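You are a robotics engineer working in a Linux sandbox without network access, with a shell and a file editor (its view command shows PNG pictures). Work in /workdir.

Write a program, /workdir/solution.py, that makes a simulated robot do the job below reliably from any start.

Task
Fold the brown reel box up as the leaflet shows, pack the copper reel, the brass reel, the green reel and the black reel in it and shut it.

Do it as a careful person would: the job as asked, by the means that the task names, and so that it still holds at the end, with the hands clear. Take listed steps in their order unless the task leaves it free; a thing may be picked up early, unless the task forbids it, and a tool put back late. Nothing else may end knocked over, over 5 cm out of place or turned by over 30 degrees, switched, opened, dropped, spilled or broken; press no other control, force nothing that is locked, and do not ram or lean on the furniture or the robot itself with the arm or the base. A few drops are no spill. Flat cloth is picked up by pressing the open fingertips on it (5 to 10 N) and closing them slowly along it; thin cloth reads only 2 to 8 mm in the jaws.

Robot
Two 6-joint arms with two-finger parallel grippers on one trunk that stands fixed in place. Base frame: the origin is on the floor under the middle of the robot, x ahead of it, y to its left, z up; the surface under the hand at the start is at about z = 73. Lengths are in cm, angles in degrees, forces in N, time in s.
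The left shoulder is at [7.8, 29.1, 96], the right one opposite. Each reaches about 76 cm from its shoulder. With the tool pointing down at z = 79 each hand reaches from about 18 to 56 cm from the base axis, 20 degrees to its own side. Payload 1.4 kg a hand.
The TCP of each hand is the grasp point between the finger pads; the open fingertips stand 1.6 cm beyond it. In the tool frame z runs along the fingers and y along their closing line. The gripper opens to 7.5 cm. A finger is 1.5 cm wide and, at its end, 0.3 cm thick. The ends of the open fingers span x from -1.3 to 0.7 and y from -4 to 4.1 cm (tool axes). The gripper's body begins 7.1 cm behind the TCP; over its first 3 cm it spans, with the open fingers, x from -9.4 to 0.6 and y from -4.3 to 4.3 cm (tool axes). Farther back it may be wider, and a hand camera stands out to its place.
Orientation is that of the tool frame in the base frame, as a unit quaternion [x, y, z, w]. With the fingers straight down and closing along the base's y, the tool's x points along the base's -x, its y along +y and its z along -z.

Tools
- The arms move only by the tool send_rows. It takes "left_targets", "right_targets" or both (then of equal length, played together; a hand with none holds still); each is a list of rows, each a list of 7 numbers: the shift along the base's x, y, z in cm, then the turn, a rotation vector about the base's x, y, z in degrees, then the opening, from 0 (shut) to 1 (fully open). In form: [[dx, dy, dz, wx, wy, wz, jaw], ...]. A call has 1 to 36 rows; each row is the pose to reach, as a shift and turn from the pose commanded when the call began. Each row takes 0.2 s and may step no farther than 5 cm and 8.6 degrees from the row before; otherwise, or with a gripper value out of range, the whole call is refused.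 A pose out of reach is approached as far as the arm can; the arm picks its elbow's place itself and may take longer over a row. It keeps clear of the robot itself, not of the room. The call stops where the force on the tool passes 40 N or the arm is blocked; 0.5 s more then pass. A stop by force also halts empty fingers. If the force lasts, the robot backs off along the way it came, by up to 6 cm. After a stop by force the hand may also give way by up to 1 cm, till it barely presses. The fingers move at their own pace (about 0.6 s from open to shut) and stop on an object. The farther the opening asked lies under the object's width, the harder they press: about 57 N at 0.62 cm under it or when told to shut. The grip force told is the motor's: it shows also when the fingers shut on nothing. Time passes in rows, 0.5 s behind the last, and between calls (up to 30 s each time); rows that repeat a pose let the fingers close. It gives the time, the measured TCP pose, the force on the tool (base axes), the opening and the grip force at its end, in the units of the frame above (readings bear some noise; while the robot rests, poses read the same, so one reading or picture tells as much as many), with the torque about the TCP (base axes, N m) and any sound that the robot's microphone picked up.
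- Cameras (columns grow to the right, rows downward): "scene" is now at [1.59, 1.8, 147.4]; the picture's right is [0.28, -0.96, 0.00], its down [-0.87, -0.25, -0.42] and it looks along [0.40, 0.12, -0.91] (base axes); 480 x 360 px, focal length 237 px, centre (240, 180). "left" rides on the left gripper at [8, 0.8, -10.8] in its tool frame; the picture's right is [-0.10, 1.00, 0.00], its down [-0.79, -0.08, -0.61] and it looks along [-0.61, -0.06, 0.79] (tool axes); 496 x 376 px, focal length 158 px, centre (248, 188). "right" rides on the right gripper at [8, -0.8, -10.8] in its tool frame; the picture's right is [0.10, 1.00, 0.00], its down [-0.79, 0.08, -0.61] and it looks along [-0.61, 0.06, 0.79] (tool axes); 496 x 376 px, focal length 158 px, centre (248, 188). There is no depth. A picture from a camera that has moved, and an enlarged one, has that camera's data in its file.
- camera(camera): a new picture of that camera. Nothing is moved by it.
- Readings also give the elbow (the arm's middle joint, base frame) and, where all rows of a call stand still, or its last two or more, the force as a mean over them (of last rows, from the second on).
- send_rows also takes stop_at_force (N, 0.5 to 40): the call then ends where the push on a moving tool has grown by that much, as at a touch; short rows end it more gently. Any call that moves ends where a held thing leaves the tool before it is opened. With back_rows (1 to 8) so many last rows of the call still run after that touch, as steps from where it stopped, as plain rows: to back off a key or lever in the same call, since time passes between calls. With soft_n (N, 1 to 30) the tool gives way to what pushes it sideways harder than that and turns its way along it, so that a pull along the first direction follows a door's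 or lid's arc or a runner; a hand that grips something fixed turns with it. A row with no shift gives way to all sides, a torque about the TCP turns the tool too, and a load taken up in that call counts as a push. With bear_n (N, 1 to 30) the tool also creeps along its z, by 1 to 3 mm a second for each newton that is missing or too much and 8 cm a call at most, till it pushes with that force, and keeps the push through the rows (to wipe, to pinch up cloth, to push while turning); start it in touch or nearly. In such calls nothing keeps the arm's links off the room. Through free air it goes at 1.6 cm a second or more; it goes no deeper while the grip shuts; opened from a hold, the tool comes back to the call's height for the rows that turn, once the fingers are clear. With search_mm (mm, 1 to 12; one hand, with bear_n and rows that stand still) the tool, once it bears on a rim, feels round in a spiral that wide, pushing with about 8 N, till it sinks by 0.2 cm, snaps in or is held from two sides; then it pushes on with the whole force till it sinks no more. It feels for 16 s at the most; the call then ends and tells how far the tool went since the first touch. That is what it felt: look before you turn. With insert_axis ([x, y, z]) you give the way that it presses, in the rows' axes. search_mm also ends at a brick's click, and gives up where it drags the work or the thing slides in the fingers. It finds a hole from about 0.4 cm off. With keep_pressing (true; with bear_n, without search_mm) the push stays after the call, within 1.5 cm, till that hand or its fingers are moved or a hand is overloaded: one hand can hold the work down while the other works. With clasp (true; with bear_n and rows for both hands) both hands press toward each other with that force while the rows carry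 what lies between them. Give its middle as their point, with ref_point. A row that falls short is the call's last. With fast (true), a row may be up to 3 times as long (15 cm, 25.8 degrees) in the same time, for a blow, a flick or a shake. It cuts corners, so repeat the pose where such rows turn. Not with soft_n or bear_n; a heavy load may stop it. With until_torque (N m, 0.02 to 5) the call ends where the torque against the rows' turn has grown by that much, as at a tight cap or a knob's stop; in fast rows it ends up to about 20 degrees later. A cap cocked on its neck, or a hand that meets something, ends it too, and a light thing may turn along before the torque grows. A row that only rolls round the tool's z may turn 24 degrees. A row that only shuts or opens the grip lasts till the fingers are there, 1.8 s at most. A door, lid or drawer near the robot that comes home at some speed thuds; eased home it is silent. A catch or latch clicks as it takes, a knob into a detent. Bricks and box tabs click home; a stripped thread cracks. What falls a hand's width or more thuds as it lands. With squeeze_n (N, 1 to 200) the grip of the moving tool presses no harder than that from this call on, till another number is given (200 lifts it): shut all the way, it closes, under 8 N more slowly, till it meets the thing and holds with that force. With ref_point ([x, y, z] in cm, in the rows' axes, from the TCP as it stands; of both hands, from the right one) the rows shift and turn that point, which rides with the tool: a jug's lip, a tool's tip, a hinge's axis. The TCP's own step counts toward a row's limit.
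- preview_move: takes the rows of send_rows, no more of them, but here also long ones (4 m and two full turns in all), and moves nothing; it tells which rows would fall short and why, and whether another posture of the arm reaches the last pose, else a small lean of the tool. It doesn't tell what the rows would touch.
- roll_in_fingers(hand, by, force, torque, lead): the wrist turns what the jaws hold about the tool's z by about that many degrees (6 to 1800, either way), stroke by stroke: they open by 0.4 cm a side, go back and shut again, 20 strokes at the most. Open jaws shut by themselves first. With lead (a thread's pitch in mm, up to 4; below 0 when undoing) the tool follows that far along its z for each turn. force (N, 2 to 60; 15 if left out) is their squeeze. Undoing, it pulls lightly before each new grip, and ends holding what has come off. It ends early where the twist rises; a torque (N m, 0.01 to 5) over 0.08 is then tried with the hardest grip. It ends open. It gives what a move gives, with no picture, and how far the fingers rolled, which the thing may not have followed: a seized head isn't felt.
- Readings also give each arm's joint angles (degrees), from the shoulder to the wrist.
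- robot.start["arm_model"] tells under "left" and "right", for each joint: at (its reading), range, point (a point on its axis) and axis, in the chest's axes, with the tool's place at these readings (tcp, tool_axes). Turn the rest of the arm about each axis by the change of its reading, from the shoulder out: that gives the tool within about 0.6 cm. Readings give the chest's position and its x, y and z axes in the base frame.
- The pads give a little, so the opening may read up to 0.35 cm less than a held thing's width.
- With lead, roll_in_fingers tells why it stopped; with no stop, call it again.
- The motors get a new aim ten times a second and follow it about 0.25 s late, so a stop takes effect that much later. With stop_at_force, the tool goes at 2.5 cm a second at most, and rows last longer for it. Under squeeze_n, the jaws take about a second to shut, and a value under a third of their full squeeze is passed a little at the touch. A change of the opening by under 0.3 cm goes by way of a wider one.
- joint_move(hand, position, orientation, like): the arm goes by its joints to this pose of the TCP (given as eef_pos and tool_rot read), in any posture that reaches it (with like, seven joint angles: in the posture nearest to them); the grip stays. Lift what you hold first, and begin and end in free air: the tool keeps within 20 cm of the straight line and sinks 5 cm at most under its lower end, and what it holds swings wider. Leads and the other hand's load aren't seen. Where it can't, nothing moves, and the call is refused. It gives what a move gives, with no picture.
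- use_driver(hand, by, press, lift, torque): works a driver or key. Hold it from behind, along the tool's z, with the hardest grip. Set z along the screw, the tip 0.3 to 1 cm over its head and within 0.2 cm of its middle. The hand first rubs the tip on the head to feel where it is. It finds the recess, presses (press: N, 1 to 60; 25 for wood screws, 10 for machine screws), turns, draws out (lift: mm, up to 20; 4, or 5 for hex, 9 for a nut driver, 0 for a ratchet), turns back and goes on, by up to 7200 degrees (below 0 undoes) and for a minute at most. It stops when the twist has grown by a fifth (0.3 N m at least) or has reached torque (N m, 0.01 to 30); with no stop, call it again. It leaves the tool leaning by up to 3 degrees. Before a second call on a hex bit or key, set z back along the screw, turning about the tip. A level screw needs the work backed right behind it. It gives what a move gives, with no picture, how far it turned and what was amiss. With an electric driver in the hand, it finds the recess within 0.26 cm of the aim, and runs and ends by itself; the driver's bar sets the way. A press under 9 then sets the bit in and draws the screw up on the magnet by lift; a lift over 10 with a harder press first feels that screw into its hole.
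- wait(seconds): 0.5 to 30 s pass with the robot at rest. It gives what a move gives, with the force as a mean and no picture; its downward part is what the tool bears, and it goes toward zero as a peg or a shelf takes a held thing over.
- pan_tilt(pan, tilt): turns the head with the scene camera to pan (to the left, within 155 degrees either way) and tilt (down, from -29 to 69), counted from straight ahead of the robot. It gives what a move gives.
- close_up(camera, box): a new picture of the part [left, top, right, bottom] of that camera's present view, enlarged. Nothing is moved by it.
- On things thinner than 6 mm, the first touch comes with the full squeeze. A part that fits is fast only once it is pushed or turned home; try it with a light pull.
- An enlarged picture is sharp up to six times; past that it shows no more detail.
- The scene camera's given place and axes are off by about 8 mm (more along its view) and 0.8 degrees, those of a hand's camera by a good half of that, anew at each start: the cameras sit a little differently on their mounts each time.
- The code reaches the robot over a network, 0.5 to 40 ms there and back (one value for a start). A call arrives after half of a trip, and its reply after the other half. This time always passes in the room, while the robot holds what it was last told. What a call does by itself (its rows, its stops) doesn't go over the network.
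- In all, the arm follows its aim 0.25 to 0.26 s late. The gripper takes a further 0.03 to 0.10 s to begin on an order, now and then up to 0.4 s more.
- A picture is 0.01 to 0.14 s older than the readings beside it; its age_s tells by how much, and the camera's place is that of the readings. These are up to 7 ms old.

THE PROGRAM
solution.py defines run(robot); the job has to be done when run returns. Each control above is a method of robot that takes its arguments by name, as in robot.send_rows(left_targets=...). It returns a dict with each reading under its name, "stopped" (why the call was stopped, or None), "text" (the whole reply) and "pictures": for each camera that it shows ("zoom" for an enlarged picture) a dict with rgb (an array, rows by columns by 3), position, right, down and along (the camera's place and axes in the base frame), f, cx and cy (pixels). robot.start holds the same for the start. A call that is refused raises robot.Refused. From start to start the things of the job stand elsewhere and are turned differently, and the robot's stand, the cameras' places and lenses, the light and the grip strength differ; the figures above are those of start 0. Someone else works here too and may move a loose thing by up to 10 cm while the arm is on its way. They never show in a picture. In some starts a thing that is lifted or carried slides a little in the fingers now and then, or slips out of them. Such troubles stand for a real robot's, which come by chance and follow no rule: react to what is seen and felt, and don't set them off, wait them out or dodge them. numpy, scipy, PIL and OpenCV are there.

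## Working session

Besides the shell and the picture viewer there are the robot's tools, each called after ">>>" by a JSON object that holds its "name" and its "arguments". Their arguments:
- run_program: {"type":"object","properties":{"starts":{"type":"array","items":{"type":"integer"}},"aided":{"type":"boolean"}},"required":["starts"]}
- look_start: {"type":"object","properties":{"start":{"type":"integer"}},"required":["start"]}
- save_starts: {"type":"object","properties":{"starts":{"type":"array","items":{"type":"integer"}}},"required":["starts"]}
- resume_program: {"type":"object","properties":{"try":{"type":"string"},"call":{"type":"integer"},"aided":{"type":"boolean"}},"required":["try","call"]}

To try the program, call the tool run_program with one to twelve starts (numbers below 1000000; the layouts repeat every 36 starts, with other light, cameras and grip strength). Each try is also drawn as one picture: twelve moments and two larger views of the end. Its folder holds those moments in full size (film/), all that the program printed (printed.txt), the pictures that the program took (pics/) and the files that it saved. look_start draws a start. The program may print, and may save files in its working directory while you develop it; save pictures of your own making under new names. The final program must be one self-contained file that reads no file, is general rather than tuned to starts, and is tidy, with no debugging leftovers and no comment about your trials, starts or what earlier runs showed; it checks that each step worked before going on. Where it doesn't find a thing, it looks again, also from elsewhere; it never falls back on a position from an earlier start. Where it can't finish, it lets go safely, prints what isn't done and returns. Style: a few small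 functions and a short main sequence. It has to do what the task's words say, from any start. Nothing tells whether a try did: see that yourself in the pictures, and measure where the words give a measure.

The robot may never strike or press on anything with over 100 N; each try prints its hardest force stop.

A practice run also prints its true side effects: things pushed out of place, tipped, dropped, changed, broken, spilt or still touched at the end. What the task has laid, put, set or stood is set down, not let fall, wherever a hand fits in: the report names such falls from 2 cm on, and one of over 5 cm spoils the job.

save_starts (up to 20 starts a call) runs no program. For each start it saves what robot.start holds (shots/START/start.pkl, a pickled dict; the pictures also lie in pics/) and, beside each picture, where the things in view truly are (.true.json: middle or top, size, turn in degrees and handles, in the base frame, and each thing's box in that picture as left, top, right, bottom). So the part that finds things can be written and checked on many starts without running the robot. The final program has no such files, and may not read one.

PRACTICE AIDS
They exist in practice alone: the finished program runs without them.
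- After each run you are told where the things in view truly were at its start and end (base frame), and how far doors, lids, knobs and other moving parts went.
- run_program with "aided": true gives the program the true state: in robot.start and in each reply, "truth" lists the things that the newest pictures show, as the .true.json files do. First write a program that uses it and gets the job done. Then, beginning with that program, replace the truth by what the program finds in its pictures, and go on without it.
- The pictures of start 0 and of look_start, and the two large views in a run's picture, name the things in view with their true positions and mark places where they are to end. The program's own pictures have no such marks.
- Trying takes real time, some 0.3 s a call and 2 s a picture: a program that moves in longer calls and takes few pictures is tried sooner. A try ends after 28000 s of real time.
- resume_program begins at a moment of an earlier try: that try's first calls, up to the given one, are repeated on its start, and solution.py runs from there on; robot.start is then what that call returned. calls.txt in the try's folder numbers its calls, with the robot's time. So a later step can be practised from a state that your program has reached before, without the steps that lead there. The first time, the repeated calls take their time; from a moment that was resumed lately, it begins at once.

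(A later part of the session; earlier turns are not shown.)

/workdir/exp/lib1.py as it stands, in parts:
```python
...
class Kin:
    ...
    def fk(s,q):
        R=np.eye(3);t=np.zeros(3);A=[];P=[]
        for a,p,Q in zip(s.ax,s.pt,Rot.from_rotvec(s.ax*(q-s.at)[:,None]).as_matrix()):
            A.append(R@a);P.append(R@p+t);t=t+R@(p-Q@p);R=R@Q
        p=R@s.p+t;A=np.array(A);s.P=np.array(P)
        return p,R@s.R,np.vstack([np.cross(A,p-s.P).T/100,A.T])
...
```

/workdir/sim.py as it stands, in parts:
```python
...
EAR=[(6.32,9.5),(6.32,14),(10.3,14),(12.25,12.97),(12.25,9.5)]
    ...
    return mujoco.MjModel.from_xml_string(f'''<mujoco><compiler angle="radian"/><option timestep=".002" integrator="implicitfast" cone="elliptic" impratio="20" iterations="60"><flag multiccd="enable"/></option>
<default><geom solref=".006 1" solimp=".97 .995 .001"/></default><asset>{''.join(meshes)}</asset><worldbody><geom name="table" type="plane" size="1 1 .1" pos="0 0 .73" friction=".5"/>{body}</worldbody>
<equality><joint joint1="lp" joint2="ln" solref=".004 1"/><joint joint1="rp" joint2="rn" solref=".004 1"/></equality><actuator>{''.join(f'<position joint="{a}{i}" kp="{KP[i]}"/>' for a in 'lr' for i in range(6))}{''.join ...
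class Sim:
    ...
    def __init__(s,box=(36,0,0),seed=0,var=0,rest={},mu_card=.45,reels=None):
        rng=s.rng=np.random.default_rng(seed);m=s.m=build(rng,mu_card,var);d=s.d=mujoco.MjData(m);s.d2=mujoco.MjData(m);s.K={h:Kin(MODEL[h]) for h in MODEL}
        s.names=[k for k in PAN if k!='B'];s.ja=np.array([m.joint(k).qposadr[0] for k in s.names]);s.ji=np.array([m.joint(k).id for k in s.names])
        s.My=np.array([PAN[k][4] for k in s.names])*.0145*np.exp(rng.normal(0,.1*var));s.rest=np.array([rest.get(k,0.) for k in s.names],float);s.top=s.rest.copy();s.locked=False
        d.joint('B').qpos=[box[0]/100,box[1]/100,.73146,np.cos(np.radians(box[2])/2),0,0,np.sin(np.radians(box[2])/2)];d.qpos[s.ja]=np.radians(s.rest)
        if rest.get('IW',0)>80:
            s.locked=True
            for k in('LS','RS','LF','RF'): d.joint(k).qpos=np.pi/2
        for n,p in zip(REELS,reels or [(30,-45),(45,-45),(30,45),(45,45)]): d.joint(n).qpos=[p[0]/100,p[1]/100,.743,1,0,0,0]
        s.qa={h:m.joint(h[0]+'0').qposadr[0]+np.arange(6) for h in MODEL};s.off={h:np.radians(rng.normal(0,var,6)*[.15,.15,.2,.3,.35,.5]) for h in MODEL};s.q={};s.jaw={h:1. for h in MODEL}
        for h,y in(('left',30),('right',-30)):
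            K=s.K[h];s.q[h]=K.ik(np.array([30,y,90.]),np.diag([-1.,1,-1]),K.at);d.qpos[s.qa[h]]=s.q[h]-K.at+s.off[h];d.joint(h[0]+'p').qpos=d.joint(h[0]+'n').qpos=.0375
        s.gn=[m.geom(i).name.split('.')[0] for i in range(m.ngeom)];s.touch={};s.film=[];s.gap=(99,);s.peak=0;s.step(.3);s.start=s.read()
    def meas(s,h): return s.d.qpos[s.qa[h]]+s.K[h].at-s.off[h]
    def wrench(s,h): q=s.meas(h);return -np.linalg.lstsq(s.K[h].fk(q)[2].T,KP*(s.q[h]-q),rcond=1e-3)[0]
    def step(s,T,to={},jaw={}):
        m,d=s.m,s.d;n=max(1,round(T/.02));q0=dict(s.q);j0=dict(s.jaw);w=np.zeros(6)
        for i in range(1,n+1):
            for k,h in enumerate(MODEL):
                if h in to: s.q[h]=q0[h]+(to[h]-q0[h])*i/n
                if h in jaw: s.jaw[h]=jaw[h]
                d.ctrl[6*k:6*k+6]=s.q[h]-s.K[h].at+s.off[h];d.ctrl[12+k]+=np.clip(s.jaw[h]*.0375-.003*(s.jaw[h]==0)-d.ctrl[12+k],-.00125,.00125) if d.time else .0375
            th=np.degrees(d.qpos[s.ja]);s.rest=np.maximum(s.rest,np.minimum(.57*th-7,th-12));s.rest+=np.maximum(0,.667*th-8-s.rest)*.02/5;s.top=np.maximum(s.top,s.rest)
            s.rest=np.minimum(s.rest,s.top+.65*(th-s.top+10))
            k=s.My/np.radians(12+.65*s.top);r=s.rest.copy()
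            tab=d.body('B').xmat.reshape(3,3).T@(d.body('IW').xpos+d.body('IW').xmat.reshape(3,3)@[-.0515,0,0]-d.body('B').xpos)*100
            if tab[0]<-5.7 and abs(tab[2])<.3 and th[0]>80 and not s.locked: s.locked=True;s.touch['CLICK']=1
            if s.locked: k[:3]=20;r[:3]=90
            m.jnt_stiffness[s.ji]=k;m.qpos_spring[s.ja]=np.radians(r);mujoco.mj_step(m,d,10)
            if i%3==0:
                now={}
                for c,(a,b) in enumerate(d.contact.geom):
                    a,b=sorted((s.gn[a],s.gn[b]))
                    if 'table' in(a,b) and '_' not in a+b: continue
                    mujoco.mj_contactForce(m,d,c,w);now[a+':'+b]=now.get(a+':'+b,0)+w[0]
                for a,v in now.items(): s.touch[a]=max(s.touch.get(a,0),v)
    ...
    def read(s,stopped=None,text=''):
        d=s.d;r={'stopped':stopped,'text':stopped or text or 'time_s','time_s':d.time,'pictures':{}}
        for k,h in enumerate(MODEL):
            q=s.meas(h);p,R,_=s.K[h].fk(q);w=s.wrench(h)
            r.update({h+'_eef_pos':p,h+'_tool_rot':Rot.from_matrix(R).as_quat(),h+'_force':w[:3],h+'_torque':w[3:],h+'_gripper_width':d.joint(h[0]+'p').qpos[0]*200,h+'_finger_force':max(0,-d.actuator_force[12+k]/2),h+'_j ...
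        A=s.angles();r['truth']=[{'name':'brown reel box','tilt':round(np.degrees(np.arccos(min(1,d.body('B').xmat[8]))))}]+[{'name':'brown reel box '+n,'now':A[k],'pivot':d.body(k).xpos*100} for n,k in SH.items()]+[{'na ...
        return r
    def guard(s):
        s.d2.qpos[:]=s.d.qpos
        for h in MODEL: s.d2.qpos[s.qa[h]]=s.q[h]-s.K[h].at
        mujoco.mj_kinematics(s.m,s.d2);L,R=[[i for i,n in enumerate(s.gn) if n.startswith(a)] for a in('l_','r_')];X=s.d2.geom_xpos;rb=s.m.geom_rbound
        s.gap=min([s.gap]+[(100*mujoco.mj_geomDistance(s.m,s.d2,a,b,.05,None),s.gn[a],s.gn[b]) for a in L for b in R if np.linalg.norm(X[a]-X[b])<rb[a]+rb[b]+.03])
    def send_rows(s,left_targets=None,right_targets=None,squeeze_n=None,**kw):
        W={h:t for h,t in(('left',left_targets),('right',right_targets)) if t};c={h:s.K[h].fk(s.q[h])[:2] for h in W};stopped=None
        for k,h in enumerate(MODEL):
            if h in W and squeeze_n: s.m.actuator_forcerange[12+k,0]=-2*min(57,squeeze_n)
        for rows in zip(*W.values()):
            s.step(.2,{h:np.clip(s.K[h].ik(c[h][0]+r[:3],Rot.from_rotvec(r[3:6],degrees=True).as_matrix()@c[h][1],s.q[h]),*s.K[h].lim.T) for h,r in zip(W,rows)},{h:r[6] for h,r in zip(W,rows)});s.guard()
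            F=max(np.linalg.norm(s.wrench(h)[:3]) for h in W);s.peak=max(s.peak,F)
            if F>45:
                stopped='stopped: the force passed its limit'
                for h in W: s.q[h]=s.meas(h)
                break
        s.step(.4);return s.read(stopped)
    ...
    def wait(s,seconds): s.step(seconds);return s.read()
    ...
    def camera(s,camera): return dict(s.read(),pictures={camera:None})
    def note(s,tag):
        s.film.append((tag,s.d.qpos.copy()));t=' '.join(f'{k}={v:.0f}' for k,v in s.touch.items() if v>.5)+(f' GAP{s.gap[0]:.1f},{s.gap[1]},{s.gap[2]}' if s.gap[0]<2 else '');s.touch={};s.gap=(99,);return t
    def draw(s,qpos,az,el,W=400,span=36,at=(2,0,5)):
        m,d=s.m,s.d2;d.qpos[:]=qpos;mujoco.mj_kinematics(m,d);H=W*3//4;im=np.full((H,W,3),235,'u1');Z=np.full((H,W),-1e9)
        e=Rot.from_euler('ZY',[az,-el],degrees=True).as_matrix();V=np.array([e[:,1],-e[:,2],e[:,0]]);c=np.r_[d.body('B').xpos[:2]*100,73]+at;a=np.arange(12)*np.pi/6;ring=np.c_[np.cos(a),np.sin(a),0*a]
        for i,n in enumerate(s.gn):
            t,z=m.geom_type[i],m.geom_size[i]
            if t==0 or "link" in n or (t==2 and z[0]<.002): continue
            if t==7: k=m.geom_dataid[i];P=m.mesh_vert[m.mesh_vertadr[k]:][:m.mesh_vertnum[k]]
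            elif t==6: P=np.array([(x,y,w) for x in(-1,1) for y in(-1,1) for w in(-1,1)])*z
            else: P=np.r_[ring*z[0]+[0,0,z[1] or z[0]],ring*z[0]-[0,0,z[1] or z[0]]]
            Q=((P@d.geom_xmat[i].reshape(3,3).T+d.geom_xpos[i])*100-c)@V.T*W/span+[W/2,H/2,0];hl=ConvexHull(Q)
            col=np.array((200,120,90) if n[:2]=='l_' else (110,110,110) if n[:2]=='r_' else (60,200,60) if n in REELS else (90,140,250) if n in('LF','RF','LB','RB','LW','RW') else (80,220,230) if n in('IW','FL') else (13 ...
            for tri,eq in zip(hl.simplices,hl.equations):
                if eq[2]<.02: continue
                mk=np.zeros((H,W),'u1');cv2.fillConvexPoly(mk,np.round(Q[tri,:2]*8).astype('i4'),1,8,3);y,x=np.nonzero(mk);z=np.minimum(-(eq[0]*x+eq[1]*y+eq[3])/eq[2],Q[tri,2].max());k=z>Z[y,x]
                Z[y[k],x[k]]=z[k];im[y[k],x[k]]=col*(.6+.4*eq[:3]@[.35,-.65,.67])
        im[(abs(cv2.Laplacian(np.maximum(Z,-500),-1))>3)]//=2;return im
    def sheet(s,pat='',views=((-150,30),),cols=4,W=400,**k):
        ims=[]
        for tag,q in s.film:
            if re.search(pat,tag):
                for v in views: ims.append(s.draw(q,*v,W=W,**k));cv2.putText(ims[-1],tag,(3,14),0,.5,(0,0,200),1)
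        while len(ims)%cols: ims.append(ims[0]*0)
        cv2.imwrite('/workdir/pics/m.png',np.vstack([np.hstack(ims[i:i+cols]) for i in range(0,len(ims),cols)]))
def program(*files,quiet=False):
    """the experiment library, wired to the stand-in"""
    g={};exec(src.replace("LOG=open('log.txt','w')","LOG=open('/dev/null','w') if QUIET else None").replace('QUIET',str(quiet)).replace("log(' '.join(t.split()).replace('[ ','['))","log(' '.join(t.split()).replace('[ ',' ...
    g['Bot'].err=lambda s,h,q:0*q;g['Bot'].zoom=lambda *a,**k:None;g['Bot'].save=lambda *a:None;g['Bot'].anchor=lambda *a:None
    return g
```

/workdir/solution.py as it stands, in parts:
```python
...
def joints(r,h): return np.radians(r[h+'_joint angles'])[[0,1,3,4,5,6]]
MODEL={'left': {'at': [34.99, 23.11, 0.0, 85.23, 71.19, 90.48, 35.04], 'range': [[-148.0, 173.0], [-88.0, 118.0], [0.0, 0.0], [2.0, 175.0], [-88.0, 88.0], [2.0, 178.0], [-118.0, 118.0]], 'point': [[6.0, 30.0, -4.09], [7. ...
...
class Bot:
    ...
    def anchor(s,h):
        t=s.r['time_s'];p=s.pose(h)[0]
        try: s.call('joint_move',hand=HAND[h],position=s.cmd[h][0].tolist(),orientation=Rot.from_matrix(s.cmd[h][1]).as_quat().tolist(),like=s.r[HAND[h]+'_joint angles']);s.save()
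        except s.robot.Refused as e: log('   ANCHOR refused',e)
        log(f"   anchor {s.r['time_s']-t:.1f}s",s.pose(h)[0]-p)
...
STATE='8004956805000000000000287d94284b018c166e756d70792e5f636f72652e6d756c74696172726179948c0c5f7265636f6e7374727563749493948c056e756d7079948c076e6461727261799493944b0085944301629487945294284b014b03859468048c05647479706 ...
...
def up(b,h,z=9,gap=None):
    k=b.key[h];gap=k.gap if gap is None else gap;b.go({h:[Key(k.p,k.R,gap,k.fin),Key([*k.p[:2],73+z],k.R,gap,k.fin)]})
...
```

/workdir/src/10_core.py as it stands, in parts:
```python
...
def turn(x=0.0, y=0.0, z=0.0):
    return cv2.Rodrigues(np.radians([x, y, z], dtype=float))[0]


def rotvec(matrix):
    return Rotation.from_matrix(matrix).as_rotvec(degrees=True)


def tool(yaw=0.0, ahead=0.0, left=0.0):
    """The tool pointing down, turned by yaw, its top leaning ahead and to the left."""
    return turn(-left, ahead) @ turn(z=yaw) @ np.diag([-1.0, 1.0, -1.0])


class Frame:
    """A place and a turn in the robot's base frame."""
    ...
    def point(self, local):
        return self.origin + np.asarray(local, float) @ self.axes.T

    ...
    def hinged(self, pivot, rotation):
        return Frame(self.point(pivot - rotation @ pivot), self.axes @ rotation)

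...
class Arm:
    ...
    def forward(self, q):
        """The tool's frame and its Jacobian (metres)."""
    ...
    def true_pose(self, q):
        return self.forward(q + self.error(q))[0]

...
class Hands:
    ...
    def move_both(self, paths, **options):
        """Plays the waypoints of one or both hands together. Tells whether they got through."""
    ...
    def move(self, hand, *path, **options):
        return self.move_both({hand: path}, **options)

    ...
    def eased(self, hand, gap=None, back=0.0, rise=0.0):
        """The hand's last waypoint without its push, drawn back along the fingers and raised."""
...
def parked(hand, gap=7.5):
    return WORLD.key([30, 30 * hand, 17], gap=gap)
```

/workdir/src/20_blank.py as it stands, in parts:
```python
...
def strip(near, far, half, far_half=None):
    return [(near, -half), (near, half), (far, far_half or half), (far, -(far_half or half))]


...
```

```bash
cd /workdir && mkdir -p dev && cat > dev/harness.py <<'E'

# ======== development harness (not part of the final program)
import sys,pickle,re,os
np.set_printoptions(precision=2,suppress=True,linewidth=200)
SH={'right side':'RS','left side':'LS','right front ear':'RF','left front ear':'LF','right back ear':'RB','left back ear':'LB','front wall':'FW','wall top':'WT','inner wall':'IW','back wall':'BW','lid':'LID','lid flap':'FL','right lid wing':'RW','left lid wing':'LW'}
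LOG=None if 'LOCAL' in globals() else open('log.txt','w')
def log(*a):
    if not globals().get('QUIET'): print(*a,file=LOG,flush=True)
class Spy:
    def __init__(s,robot):
        s.robot=robot;s.start=robot.start;s.Refused=robot.Refused;s.T={};s.seen={};s.n=0;s.split=0;s.hands=None;s.last=None;s.take(s.start)
    def take(s,r):
        for t in r.get('truth',[]): s.T[t['name']]=t
    def ang(s,k): return s.T['brown reel box '+{v:n for n,v in SH.items()}[k]]['now']
    def box(s):
        b=s.T['brown reel box'];return Frame([*b['centre'][:2],TABLE],turn(z=b['yaw']+90))
    def __getattr__(s,name):
        def call(**kw):
            f=sys._getframe(1)
            while f.f_code.co_name in('move','move_both','wait','<dictcomp>','<listcomp>'): f=f.f_back
            tag=f.f_code.co_name;T=[k for k in kw if k.endswith('_targets')]
            if not(s.split and name=='send_rows'): return s.one(name,kw,tag,True)
            n=len(kw[T[0]])
            for a in range(0,n,s.split):
                part={k:[[*np.subtract(r[:3],b[:3]).tolist(),*rotvec(turn(*r[3:6])@turn(*b[3:6]).T).tolist(),r[6]] for b in[kw[k][a-1] if a else [0]*6] for r in kw[k][a:a+s.split]] for k in T}
                r=s.one(name,{**kw,**part},f'{tag}.{a+s.split}',a+s.split>=n)
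                if r['stopped']: break
            return r
        return call
    def one(s,name,kw,tag,end):
        try: r=getattr(s.robot,name)(**kw)
        except s.Refused as e: log('   REFUSED',name,tag,e);raise
        s.n+=1;s.take(r)
        if name not in('send_rows','wait'): return r
        t=f"#{s.n} {tag}{'(w)'*(name=='wait')} t={r['time_s']:.0f}"
        if 'brown reel box' in s.T:
            b=s.T['brown reel box'];now=np.r_[b['centre'],b['yaw']+90,b['tilt']]-[0,0,73.1,0,0]
            if s.last is None or (abs(now-s.last)>[.25,.25,.25,1.5,1.5]).any(): s.last=now;t+=' box(%.1f,%.1f,%.1f;%.0f/%.0f)'%tuple(now)
        for k,v in SH.items():
            a=s.T.get('brown reel box '+k,{}).get('now',0)
            if abs(a-s.seen.get(v,0))>1.4: s.seen[v]=a;t+=f' {v}={a:.0f}'
        for h,n in HANDS.items():
            if n+'_targets' in kw and s.hands:
                A=s.hands.arms[h];w=r[n+'_gripper_width'];e=A.true_pose(A.joints(r)).point([-.15,A.key[FINGER]*w/2,1.6])-A.key[TIP]
                t+=f" |{n[0]}"+(' e%.1f,%.1f,%.1f'%tuple(e) if end and abs(e).max()>.35 else '')+f" F{np.linalg.norm(r[n+'_force']):.0f} w{w:.2f}"+(f"/{r[n+'_finger_force']:.0f}" if 1<r[n+'_finger_force'] and w>.1 else '')
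        t+=''.join(' >>'+l[:170] for l in r['text'].split('\n') if not l.startswith(('left_','right_','chest','head','time_s','stops so far','left joints allow','right joints allow')))
        if BAD: t+=' !!'+BAD[-1];BAD.clear()
        log(t.replace('-0.0','0').replace('0.','.').replace('-.','-.') if 0 else t,s.robot.note(f'{s.n} {tag}') if 'LOCAL' in globals() else '')
        return r
    def stage(s,name,*state):
        h=s.hands;h.robot=None;rd=h.reading;h.reading=None
        dump=lambda o:('@',type(o).__name__,dump(vars(o))) if type(o).__name__ in CLASSES else {k:dump(v) for k,v in o.items()} if isinstance(o,dict) else [dump(v) for v in o] if isinstance(o,list) else o
        if 'LOCAL' not in globals():
            with open('data.pkl','ab') as f: pickle.dump(dict(name=name,n=s.n,state=pickle.dumps((s.n,dump([h,*state]))).hex()),f)
        h.robot=s;h.reading=rd;log(f'== {name} (call {s.n})',' '.join(f'{k}={v:.0f}' for k,v in s.seen.items()))
    def load(s):
        def undo(o):
            if isinstance(o,tuple) and len(o)==3 and isinstance(o[0],str) and o[0]=='@': x=object.__new__(globals()[o[1]]);vars(x).update(undo(o[2]));return x
            return {k:undo(v) for k,v in o.items()} if isinstance(o,dict) else [undo(v) for v in o] if isinstance(o,list) else o
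        s.n,st=pickle.loads(bytes.fromhex(STATE));st=undo(st);s.hands=st[0];s.hands.robot=s;s.hands.reading=s.start;return st
CLASSES=('Hands','Arm','Frame','Eyes','Box')
BAD=[];_aim=Arm.aim
def aim(s,key):
    r=_aim(s,key);p=s.forward(s.q)[0];d=np.linalg.norm(p.point([-.15,key[FINGER]*key[GAP]/2,1.6])-key[TIP])
    if d>.3 or (s.q<s.limits[0]+.04).any() or (s.q>s.limits[1]-.04).any() or s.q[2]<.5: BAD.append(f'ik {s.name} {np.degrees(s.q).round().astype(int).tolist()} {d:.1f}')
    return r
Arm.aim=aim
OFFS0={-1:np.radians([.11,.07,-.79,.38,2.38,2.38]),1:np.radians([-.88,-.05,-.86,1.11,-.38,-1.])}
def zoom(spy,P,w=45):
    p=spy.camera(camera='scene')['pictures']['scene'] if not hasattr(zoom,'p') else zoom.p;zoom.p=p
    d=P-p['position'];c=np.array([p['cx'],p['cy']])+p['f']*np.array([d@p['right'],d@p['down']])/(d@p['along']);w=w*p['f']/np.linalg.norm(d);h=w*.75
    return spy.close_up(camera='scene',box=[int(c[0]-w/2),int(c[1]-h/2),int(c[0]+w/2),int(c[1]+h/2)])['pictures']['zoom']
E
cat > tools/mk2.py <<'E'
# usage: mk2.py eN [run stage]  -> solution.py = src/* + harness + dev/eN.py (state of that stage embedded)
import sys,glob,pickle
def source(): return ''.join(open(f).read() for f in sorted(glob.glob('/workdir/src/*.py')))
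def load(run):
    f=open(glob.glob(f'/workdir/runs/{run if "_" in run else "%03d_*"%int(run)}')[0]+'/data.pkl','rb');D=[]
    while True:
        try: D.append(pickle.load(f))
        except EOFError: return D
if __name__=='__main__':
    st=''
    if len(sys.argv)>2: d=[d for d in load(sys.argv[2]) if d['name']==sys.argv[3]][-1];st=d['state'];print('resume at call',d['n'])
    open('/workdir/solution.py','w').write(source()+(open('/workdir/dev/harness.py').read()+f'STATE={st!r}\n'+open(f'/workdir/dev/{sys.argv[1]}.py').read() if len(sys.argv)>1 else ''))
E
python3 - <<'E'
s=open('/workdir/sim.py').read()
s=s[:s.index('def program(')]+'''def program(quiet=False,edit=()):
    """the solution's sources, wired to the stand-in"""
    import glob
    t=''.join(open(f).read() for f in sorted(glob.glob('/workdir/src/*.py')))
    for a,b in edit: assert a in t,a;t=t.replace(a,b)
    g={'LOCAL':1,'QUIET':quiet};exec(compile(t+open('/workdir/dev/harness.py').read(),'sol','exec'),g);g['SAG']*=0;g['Hands'].anchor=lambda *a:None
    def wire(S): spy=g['Spy'](S);spy.hands=g['Hands'](spy);return spy,spy.hands
    g['wire']=wire;return g
'''
s=s.replace("s.step(.3);s.start=s.read()","s.step(.3);s.start=dict(s.read(),arm_model=MODEL,**{'chest position':[0,0,96]})")
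s=s.replace("[{'name':'brown reel box','tilt'","[{'name':'brown reel box','centre':d.body('B').xpos*100,'yaw':np.degrees(np.arctan2(-d.body('B').xmat[1],d.body('B').xmat[4]))-90,'tilt'")
s=s.replace('friction=".5"/>{body}','friction=".5"/><geom name="plate" type="box" size=".15 .45 .01" pos=".005 0 .86" conaffinity="0"/>{body}')
s=s.replace("for a in L for b in R if np.linalg.norm(X[a]-X[b])<rb[a]+rb[b]+.03])","for a,b in [(a,b) for a in L for b in R if np.linalg.norm(X[a]-X[b])<rb[a]+rb[b]+.03]+[(a,1) for a in L+R if X[a][0]-rb[a]<.19 and X[a][2]-rb[a]<.9]])")
s=s.replace("""s.rest=np.maximum(s.rest,np.minimum(.57*th-7,th-12));s.rest+=np.maximum(0,.667*th-8-s.rest)*.02/5;s.top=np.maximum(s.top,s.rest)
            s.rest=np.minimum(s.rest,s.top+.65*(th-s.top+10))""","""s.rest=np.maximum(s.rest,np.minimum(.57*th-7,th-12));s.rest+=np.maximum(0,np.minimum(.667*th-8,th-12)-s.rest)*.02/5;s.top=np.maximum(s.top,s.rest)
            s.rest=np.minimum(s.rest,s.top+.65*(th-s.top+10))""")
s=s.replace("""if t==0 or "link" in n""","""if t==0 or n=='plate' or "link" in n""")
open('/workdir/sim.py','w').write(s)
E
cat > src/50_fold.py <<'E'


# ---------------------------------------------------------------- folding

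def pin_floor(box, hand):
    """Waypoints that set the shut fingertips on the box's floor and hold it down."""
    u, v, axes = -2.5, 3.5 * hand, tool(0, 0, 25 * hand)
    return [box.key([u, v, 8], axes), box.key([u, v, 1.3], axes),
            box.key([u, v, CARD], axes, push=(0, 0, -3), pace=0.35), box.key([u, v, CARD], axes, push=(0, -2 * hand, -21))]


def start_side(hands, box, hand):
    """Lifts a side off the table: one fingertip stands on the floor, the other pad takes the edge up."""
    def standing(height, lean, gap, force, pace=1):
        return box.key([-1, 11.3 * hand, height], tool(0, 0, lean * hand), gap, 0, (0, 0, -force), pace)

    def rocking(lean, gap, force):
        return box.key([-1, 8.35 * hand, CARD], tool(0, 0, lean * hand), gap, -hand, (0, 0, -force), 1)

    hands.move_both({-hand: [parked(-hand)], hand: [
        standing(8, 3, 7.4, 0, 4.5), standing(1.2, 3, 7.4, 0, 4.5), standing(0.15, 3.5, 7.4, 3, 0.35),
        standing(0.15, 3.5, 7.4, 18), standing(0.15, 3.5, 6.9, 18), standing(0.15, 3.2, 6.4, 19),
        standing(0.15, 2.6, 6, 20), standing(0.15, 2, 5.6, 20), standing(0.15, 2, 5.6, 20)]}, squeeze_n=15)
    hands.move(hand, rocking(-3, 5.2, 20), rocking(-12, 4.8, 20), rocking(-24, 4.3, 19))
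    hands.move(hand, rocking(-14, 4.3, 2))
    hands.move(hand, rocking(-12, 7, 0), standing(4, 0, 7.4, 0, 3), squeeze_n=200)
    hands.anchor(hand)


def raise_side(hands, box, hand):
    """Slips the shut fingers under the lifted side and folds it well past upright."""
    def at(out, height, inward=0.0, up=0.0, pace=1.2):
        return box.key([-1, (SIDE + out) * hand, height], tool(0, -5, 12 * hand), push=(0, -inward * hand, up), pace=pace)

    def arc(angle, force, radius=3.9):
        return at(radius * cos(angle) + 0.5 * sin(angle), 0.15 + radius * sin(angle), force * sin(angle), force * cos(angle))

    hands.move_both({hand: [at(6.5, 4, pace=4), at(6.5, 1.2, pace=4), at(6.5, 0.25)], -hand: pin_floor(box, -hand)}, squeeze_n=200)
    hands.move(hand, at(5.2, 0.25, 3), at(4.9, 0.6, 7), at(4.2, 1.8, 6, 2), arc(60, 4), arc(90, 4), arc(115, 4),
               arc(140, 5), arc(150, 10, 4.3))
    hands.wait(5)
    hands.move(hand, arc(140, 3), arc(100, 0), at(3, 5, pace=3))


def fold_ear(hands, box, hand, end):
    """Grips the ear at the front (-1) or back (+1) end of a side and rolls it well past square."""
    def at(angle, gap, height=2.8, lean=2):
        bearing = -hand * (angle if end > 0 else 180 - angle)
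        side = Frame(box.point([EAR * end, SIDE * hand, 0.15]), box.axes @ turn(x=-lean * hand))
        return side.key([3.4 * cos(bearing), 3.4 * sin(bearing), height], tool(np.clip(bearing, -144, 144)), gap, pace=3)

    hands.move(hand, at(-10, 5, 7), at(-10, 5), at(5 - 5 * end, 2), *[at(15 - 15 * end, 0)] * 2)
    hands.move(hand, *[at(angle, 0) for angle in np.linspace(45, 142, 5)])
    hands.wait(2)
    hands.move(hand, at(142, 1.6), at(130, 1.6), at(105, 2.5, 4), at(90, 3, 7))


def roll_front(hands, box):
    """The left hand holds the left side and tips the front up; the right one rolls it over the ears."""
    def tipped(angle):
        return box.hinged(np.array([BACK, 0, 0.15]), turn(y=angle))

    def hold(angle=0, gap=0, height=2.4, down=0):
        return tipped(angle).key([1, SIDE, height], tool(0, -20), gap, push=(0, 0, -down), pace=3)

    def at(u, height, ahead=0.0, up=0.0, gap=0.0, lean=-10, tip=0, pace=1.5):
        axes = turn(y=-tip) @ tool(90, lean, -20)
        return tipped(tip).key([u, -2.5, height], axes, gap, -1, (ahead, 0, up), pace)

    def behind(angle, tip, force=2.5):
        return at(FRONT - 9.3 * cos(angle) - 0.5, 0.15 + 9.3 * sin(angle), force * sin(angle), force * cos(angle), tip=tip)

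    def over(angle, gap):
        return at(-7 + 3.7 * sin(angle), 5.4 + 3.7 * cos(angle), 4 * max(cos(angle), 0), -7 * sin(angle), gap)

    hands.move_both({LEFT: [hold(0, 4, 8), hold(0, 4), hold(), hold(), hold()],
                     RIGHT: [box.key([-9, -20, 16], tool(90, 0, -20))]})
    hands.move(LEFT, hold(10, down=3), hold(25, down=3), hold(45, down=3))
    hands.move(RIGHT, box.key([-12.5, -12, 20], tool(90, -10, -20)), at(-13, 20, pace=4), at(-12.5, 15, pace=3))
    hands.move_both({LEFT: [hold(45, down=3), hold(45, down=3), hold(30, down=4), hold(15, down=4), hold(0, down=5)],
                     RIGHT: [behind(15, 45), behind(35, 45), behind(55, 30), behind(70, 15), behind(82, 0)]})
    hands.move(RIGHT, over(20, 2), over(50, 5), over(80, 7), over(110, 7), over(135, 6), over(155, 4.5))
    hands.move(RIGHT, at(-5.3, 1.6, gap=2.5, lean=0), at(-5.85, 1.6, gap=1, lean=0), *[at(-6.3, 1.6, lean=0)] * 2)
    hands.move(RIGHT, at(-4.5, 1.6, gap=3.5, lean=0), at(-4.5, 8, gap=3.5, lean=0, pace=3))
    hands.anchor(RIGHT)
E
cat > loc/u1.py <<'E'
import sys,time;sys.path.insert(0,'/workdir');from sim import *
globals().update(program());t=time.time()
S=Sim((33,0,0));spy,H=wire(S)
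for h in(1,-1):
    start_side(H,spy.box(),h);raise_side(H,spy.box(),h)
    for e in(-1,1): fold_ear(H,spy.box(),h,e)
    H.move(-h,H.eased(-h),H.eased(-h,rise=8))
spy.stage('x');roll_front(H,spy.box());print(time.time()-t)
S.sheet('roll_front',[(-115,20)],span=45,at=(2,0,10))
E
python3 loc/u1.py | cut -c1-230
```

```text
#1 start_side t=4 box(33.0,0.1,0.0;-0/0) |l F24 w5.93/15 |r e0.2,-0.0,0.4 F1 w7.50 l_tipp:table=22 B:l_tipn=22 LS:l_tipp=16
#2 start_side t=7 box(33.1,-0.2,0.0;-0/0) LS=29 |l e-0.2,0.9,0.1 F24 w4.72/15 B:l_tipn=40 LS:l_tipp=26 LS:l_tipn=23
#3 start_side t=8 box(33.1,-0.6,0.0;0/0) LS=19 |l e-0.2,0.9,0.2 F6 w4.34/4 LS:l_tipp=20 LS:l_tipn=22
#4 start_side t=9 LS=10 |l F7 w7.40 B:l_tipn=1
#5 raise_side t=13 |l F3 w-0.05 |r e-0.5,-0.1,0.1 F27 w-0.05 B:r_tipn=26 l_tipp:table=3
#6 raise_side t=16 LS=142 LF=-6 LB=-6 |l e0.0,0.4,0.6 F21 w-0.05 l_tipp:table=3 B:r_tipn=26 LS:l_tipn=16 B:LF=50 B:LB=53 FW:LF=15 BW:LB=18
#7 raise_side(w) t=21 B:LF=61 B:LB=65 B:r_tipn=26 FW:LF=12 BW:LB=14 LS:l_tipn=17
#8 raise_side t=23 LS=83 LF=0 LB=0 |l F6 w-0.05 B:LF=60 B:LB=64 B:r_tipn=26 FW:LF=11 BW:LB=13 LS:l_tipn=17
#9 fold_ear t=28 |l e0.6,0.9,4.3 F0 w5.00 >>stopped: the force passed its limit B:r_tipn=26 l_finn:plate=36 GAP-1.2,l_finn,plate
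#10 fold_ear t=32 box(33.4,-0.7,0.0;-1/0) LS=96 LF=9 |l e-7.3,1.5,1.9 F17 w-0.05 B:r_tipn=31 l_body:plate=51 LF:l_tipp=42 FW:LF=6 LF:WT=14 GAP-0.7,l_body,plate
#11 fold_ear(w) t=34 B:r_tipn=25 LF:l_tipp=13
#12 fold_ear t=36 LS=83 LF=28 |l F4 w3.00 B:r_tipn=28 LF:l_tipp=14
#13 fold_ear t=41 LS=88 |l F8 w0.37/57 B:r_tipn=25 LB:l_tipp=57 LB:l_tipn=57
#14 fold_ear t=45 LB=142 |l F8 w0.37/57 B:r_tipn=25 LB:l_tipp=58 LB:l_tipn=57
#15 fold_ear(w) t=47 B:r_tipn=25 LB:l_tipp=57 LB:l_tipn=57
#16 fold_ear t=50 LS=82 LB=78 |l F9 w3.00 B:r_tipn=25 LB:l_tipp=22 LB:l_tipn=22
#17 <module> t=51 |r F3 w-0.05 B:r_tipn=23 GAP-0.2,l_body,r_body
#18 start_side t=57 box(33.5,-1.0,0.0;-1/0) |l e-0.4,0.3,0.1 F2 w7.50 |r F24 w5.74/13 r_tipn:table=22 B:r_tipp=22 RS:r_tipn=15 GAP0.0,l_body,r_body
#19 start_side t=60 box(33.5,-0.7,0.0;-1/0) RS=30 |r e0.0,-1.0,0.1 F24 w4.80/15 B:r_tipp=23 RS:r_tipn=21 RS:r_tipp=22
#20 start_side t=61 box(33.5,0.0,0.0;-2/0) RS=18 |r e-0.1,-0.8,0.2 F5 w4.33/3 RS:r_tipp=22 RS:r_tipn=21
#21 start_side t=62 RS=10 |r F7 w7.40 
#22 raise_side t=65 |l e-0.5,0.1,0.1 F26 w-0.05 |r F3 w-0.05 B:l_tipp=27 r_tipn:table=3
#23 raise_side t=69 RS=142 RF=-6 RB=-6 |r e0.0,-0.4,0.5 F21 w-0.05 r_tipn:table=3 B:l_tipp=27 RS:r_tipp=16 B:RF=50 B:RB=53 FW:RF=15 BW:RB=18
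#24 raise_side(w) t=74 B:RF=61 B:RB=65 B:l_tipp=26 FW:RF=12 BW:RB=14 RS:r_tipp=17
#25 raise_side t=76 RS=83 RF=0 RB=0 |r F6 w-0.05 B:RF=60 B:RB=64 B:l_tipp=26 FW:RF=11 BW:RB=13 RS:r_tipp=17
#26 fold_ear t=80 |r e0.3,-1.1,4.1 F0 w5.00 >>stopped: the force passed its limit B:l_tipp=26 plate:r_finp=36 GAP-1.2,r_finp,plate
#27 fold_ear t=84 box(33.8,0.1,0.0;-0/0) RS=97 RF=9 |r e-7.2,-1.3,1.9 F17 w-0.05 B:l_tipp=31 plate:r_body=37 RF:r_tipn=26 FW:RF=6 RF:WT=14 GAP-0.5,r_body,plate
#28 fold_ear(w) t=86 B:l_tipp=25 RF:r_tipn=13
#29 fold_ear t=88 RS=82 RF=-0 |r F4 w3.00 B:l_tipp=31 RF:r_tipn=14 RF:WT=9
#30 fold_ear t=93 RS=88 |r F8 w0.37/57 B:l_tipp=25 RB:r_tipn=57 RB:r_tipp=57
#31 fold_ear t=98 RB=142 |r F8 w0.37/57 B:l_tipp=25 RB:r_tipp=57 RB:r_tipn=58 GAP0.8,l_m5,r_body
#32 fold_ear(w) t=100 B:l_tipp=25 RB:r_tipp=57 RB:r_tipn=57
#33 fold_ear t=102 RS=82 RB=78 |r F9 w3.00 B:l_tipp=25 RB:r_tipp=22 RB:r_tipn=22 GAP1.2,l_m5,r_body
#34 <module> t=104 |l e0.0,-0.3,0.4 F3 w-0.05 B:l_tipp=23 GAP-0.3,l_body,r_body
== x (call 34) LS=82 LF=28 LB=78 RS=82 RF=-0 RB=78
#35 roll_front t=104 |l e-3.2,-5.1,6.1 F0 w0.67 |r e13.3,12.2,-7.9 F7 w2.50 >>stopped: the force passed its limit 
#36 roll_front t=106 LS=81 |l e-2.4,0.2,-2.0 F5 w-0.05 >>stopped: the force passed its limit !!ik left [25, 69, 47, 87, 79, 23] 0.0 LS:l_tipp=1 GAP1.5,l_m5,r_body
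#37 roll_front t=107 |r e15.5,-5.9,-5.7 F6 w2.00 >>stopped: the force passed its limit 
#38 roll_front t=109 LS=83 |l e1.9,0.2,2.7 F4 w-0.05 |r e3.5,-0.2,7.9 F1 w0.20 >>stopped: the force passed its limit !!ik left [25, 69, 47, 87, 79, 23] 0.0 
#39 roll_front t=112 |r e-0.9,-0.9,-0.9 F5 w4.50 FW:r_tipp=5 GAP0.0,r_finp,plate
#40 roll_front t=114 |r F6 w-0.05 
#41 roll_front t=115 |r F3 w3.50 
7.672365427017212
```

View /workdir/pics/m.png

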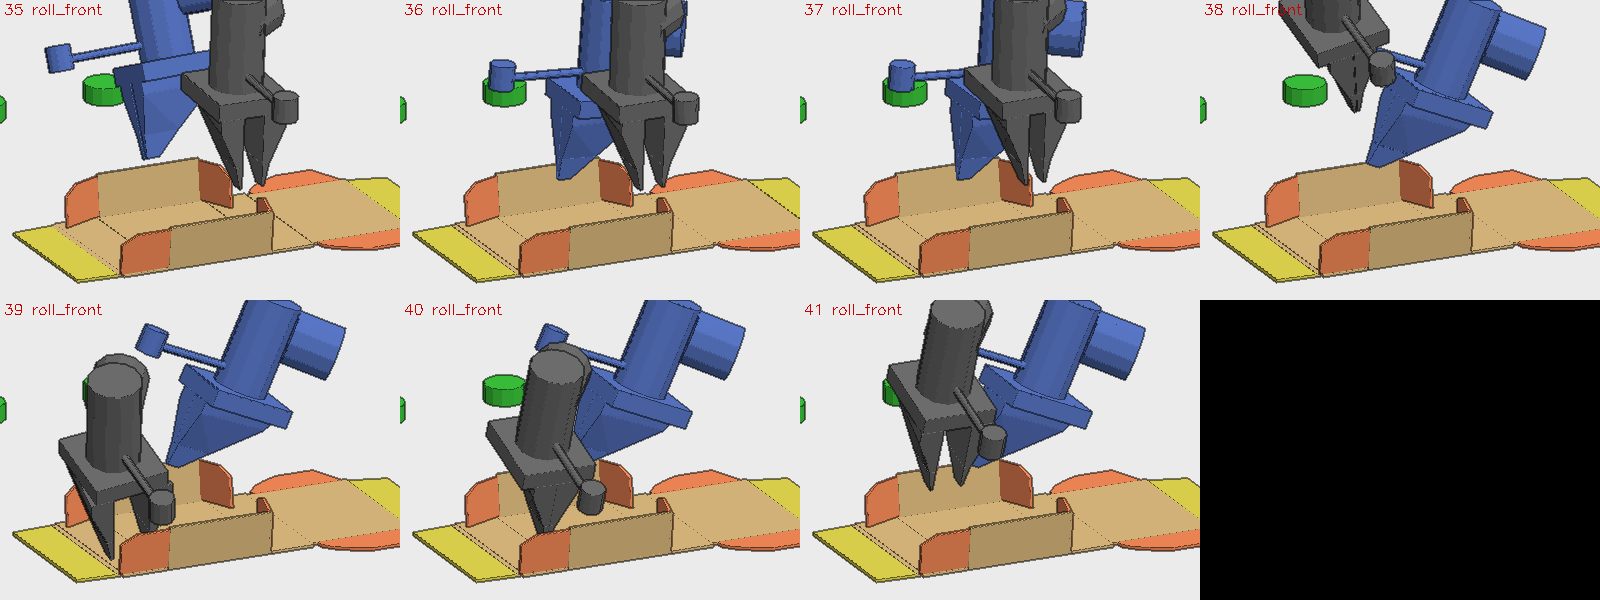

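```bash
cd /workdir && cat > tools/ed.py <<'E'
def ed(f,*pairs):
    f='/workdir/'+f;s=open(f).read()
    for a,b in zip(pairs[::2],pairs[1::2]):
        assert a in s,('missing',a);s=s.replace(a,b)
    open(f,'w').write(s)
def fn(f,name,text):
    """replace (or append) a top-level def/class"""
    import re
    f='/workdir/'+f;s=open(f).read();m=re.search(r'^(def|class) %s\b.*?(?=^\S|\Z)'%name,s,re.S|re.M);text=text.strip('\n')+'\n' if text else ''
    s=s[:m.start()]+text+('\n\n' if m.end()<len(s) and text else '')+s[m.end():] if m else s.rstrip('\n')+'\n\n\n'+text
    open(f,'w').write(s)
E
PYTHONPATH=tools python3 - <<'E'
from ed import *
ed('sim.py',"F=max(np.linalg.norm(s.wrench(h)[:3]) for h in W);","F=max(np.linalg.norm(np.linalg.lstsq(s.K[h].fk(s.meas(h))[2].T,s.d.qfrc_constraint[s.qa[h]-1],rcond=1e-3)[0][:3]) for h in W);")
ed('src/50_fold.py',"tool(np.clip(bearing, -144, 144)), gap, pace=3)","axes, gap, pace=3)",
"        side = Frame(box.point([EAR","        axes = turn(z=np.clip(bearing, -144, 144)) @ tool(0, -25 * (end < 0))\n        side = Frame(box.point([EAR",
"tool(0, -20), gap, push","tool(0, -30), gap, push")
ed('loc/u1.py',"H.move(-h,H.eased(-h),H.eased(-h,rise=8))","H.move_both({-h:[H.eased(-h),H.eased(-h,back=8)],h:[H.eased(h,rise=3),spy.box().key([0,h*16,10])]})")
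E
python3 loc/u1.py | cut -c1-200 | sed -n '9,17p;35,50p'
```

```text
#9 fold_ear t=28 LS=87 LF=36 |l e-0.0,-0.4,0.1 F7 w0.37/57 B:r_tipn=26 LF:l_tipn=58 LF:l_tipp=57 GAP0.0,l_finn,plate
#10 fold_ear t=32 LF=142 |l F9 w0.37/57 B:r_tipn=27 LF:l_tipp=58 LF:l_tipn=58
#11 fold_ear(w) t=34 B:r_tipn=25 LF:l_tipp=58 LF:l_tipn=57
#12 fold_ear t=37 LS=83 LF=79 |l F4 w3.00 B:r_tipn=25 LF:l_tipp=22 LF:l_tipn=22
#13 fold_ear t=41 LS=88 |l F7 w0.37/57 B:r_tipn=25 LB:l_tipp=57 LB:l_tipn=57
#14 fold_ear t=46 LB=142 |l F8 w0.37/57 B:r_tipn=25 LB:l_tipp=58 LB:l_tipn=57
#15 fold_ear(w) t=48 B:r_tipn=25 LB:l_tipp=57 LB:l_tipn=57
#16 fold_ear t=50 LS=83 LB=79 |l F8 w3.00 B:r_tipn=25 LB:l_tipp=22 LB:l_tipn=22
#17 <module> t=54 |l F7 w-0.05 |r F4 w-0.05 B:r_tipn=23
== x (call 34) LS=83 LF=79 LB=79 RS=83 RF=79 RB=79
#35 roll_front t=112 LS=90 |l F3 w0.37/57 |r F4 w-0.05 LS:l_tipp=57 LS:l_tipn=57
#36 roll_front t=114 box(35.3,-0.2,5.0;-1/44) LB=86 BW=40 LID=4 |l F11 w0.37/57 LS:l_tipp=58 LS:l_tipn=57 BW:LB=10
#37 roll_front t=116 |r F3 w-0.05 LS:l_tipp=57 LS:l_tipn=57 GAP0.0,r_tipp,plate
#38 roll_front t=119 box(36.6,-0.8,1.8;6/7) LF=86 LB=82 FW=41 WT=8 IW=7 BW=15 LID=-0 |l e2.2,-0.7,0.8 F12 w0.38/57 |r e-2.4,-1.5,-1.4 F5 w-0.05 BW:LB=2 LS:l_tipp=57 LS:l_tipn=58 IW:r_tipn=6 FW:LF=6 IW
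#39 roll_front t=122 box(36.7,0.6,0.9;6/7) RS=84 LS=89 RF=87 LB=79 FW=7 WT=123 IW=27 |r e0.9,-0.1,0.8 F13 w4.51 IW:l_cam=5 IW:r_tipn=10 BW:LB=1 LS:l_tipp=57 LS:l_tipn=58 IW:RF=1 IW:LF=1 GAP0.0,r_body,
#40 roll_front t=124 box(36.2,0.6,0.8;5/7) WT=124 |r e1.0,0.2,1.1 F13 w-0.05 IW:LF=1 IW:RF=1 IW:r_tipn=10 LS:l_tipp=58 LS:l_tipn=57 BW:LB=3
#41 roll_front t=125 box(33.6,0.1,0.3;1/2) RF=78 LF=79 FW=17 WT=67 IW=9 |r e-0.4,0.2,0.1 F3 w3.50 IW:r_tipn=8 BW:LB=1 LS:l_tipp=57 LS:l_tipn=57 IW:LF=1 FW:LF=2 GAP-0.5,l_m5,r_body
8.593733549118042
```

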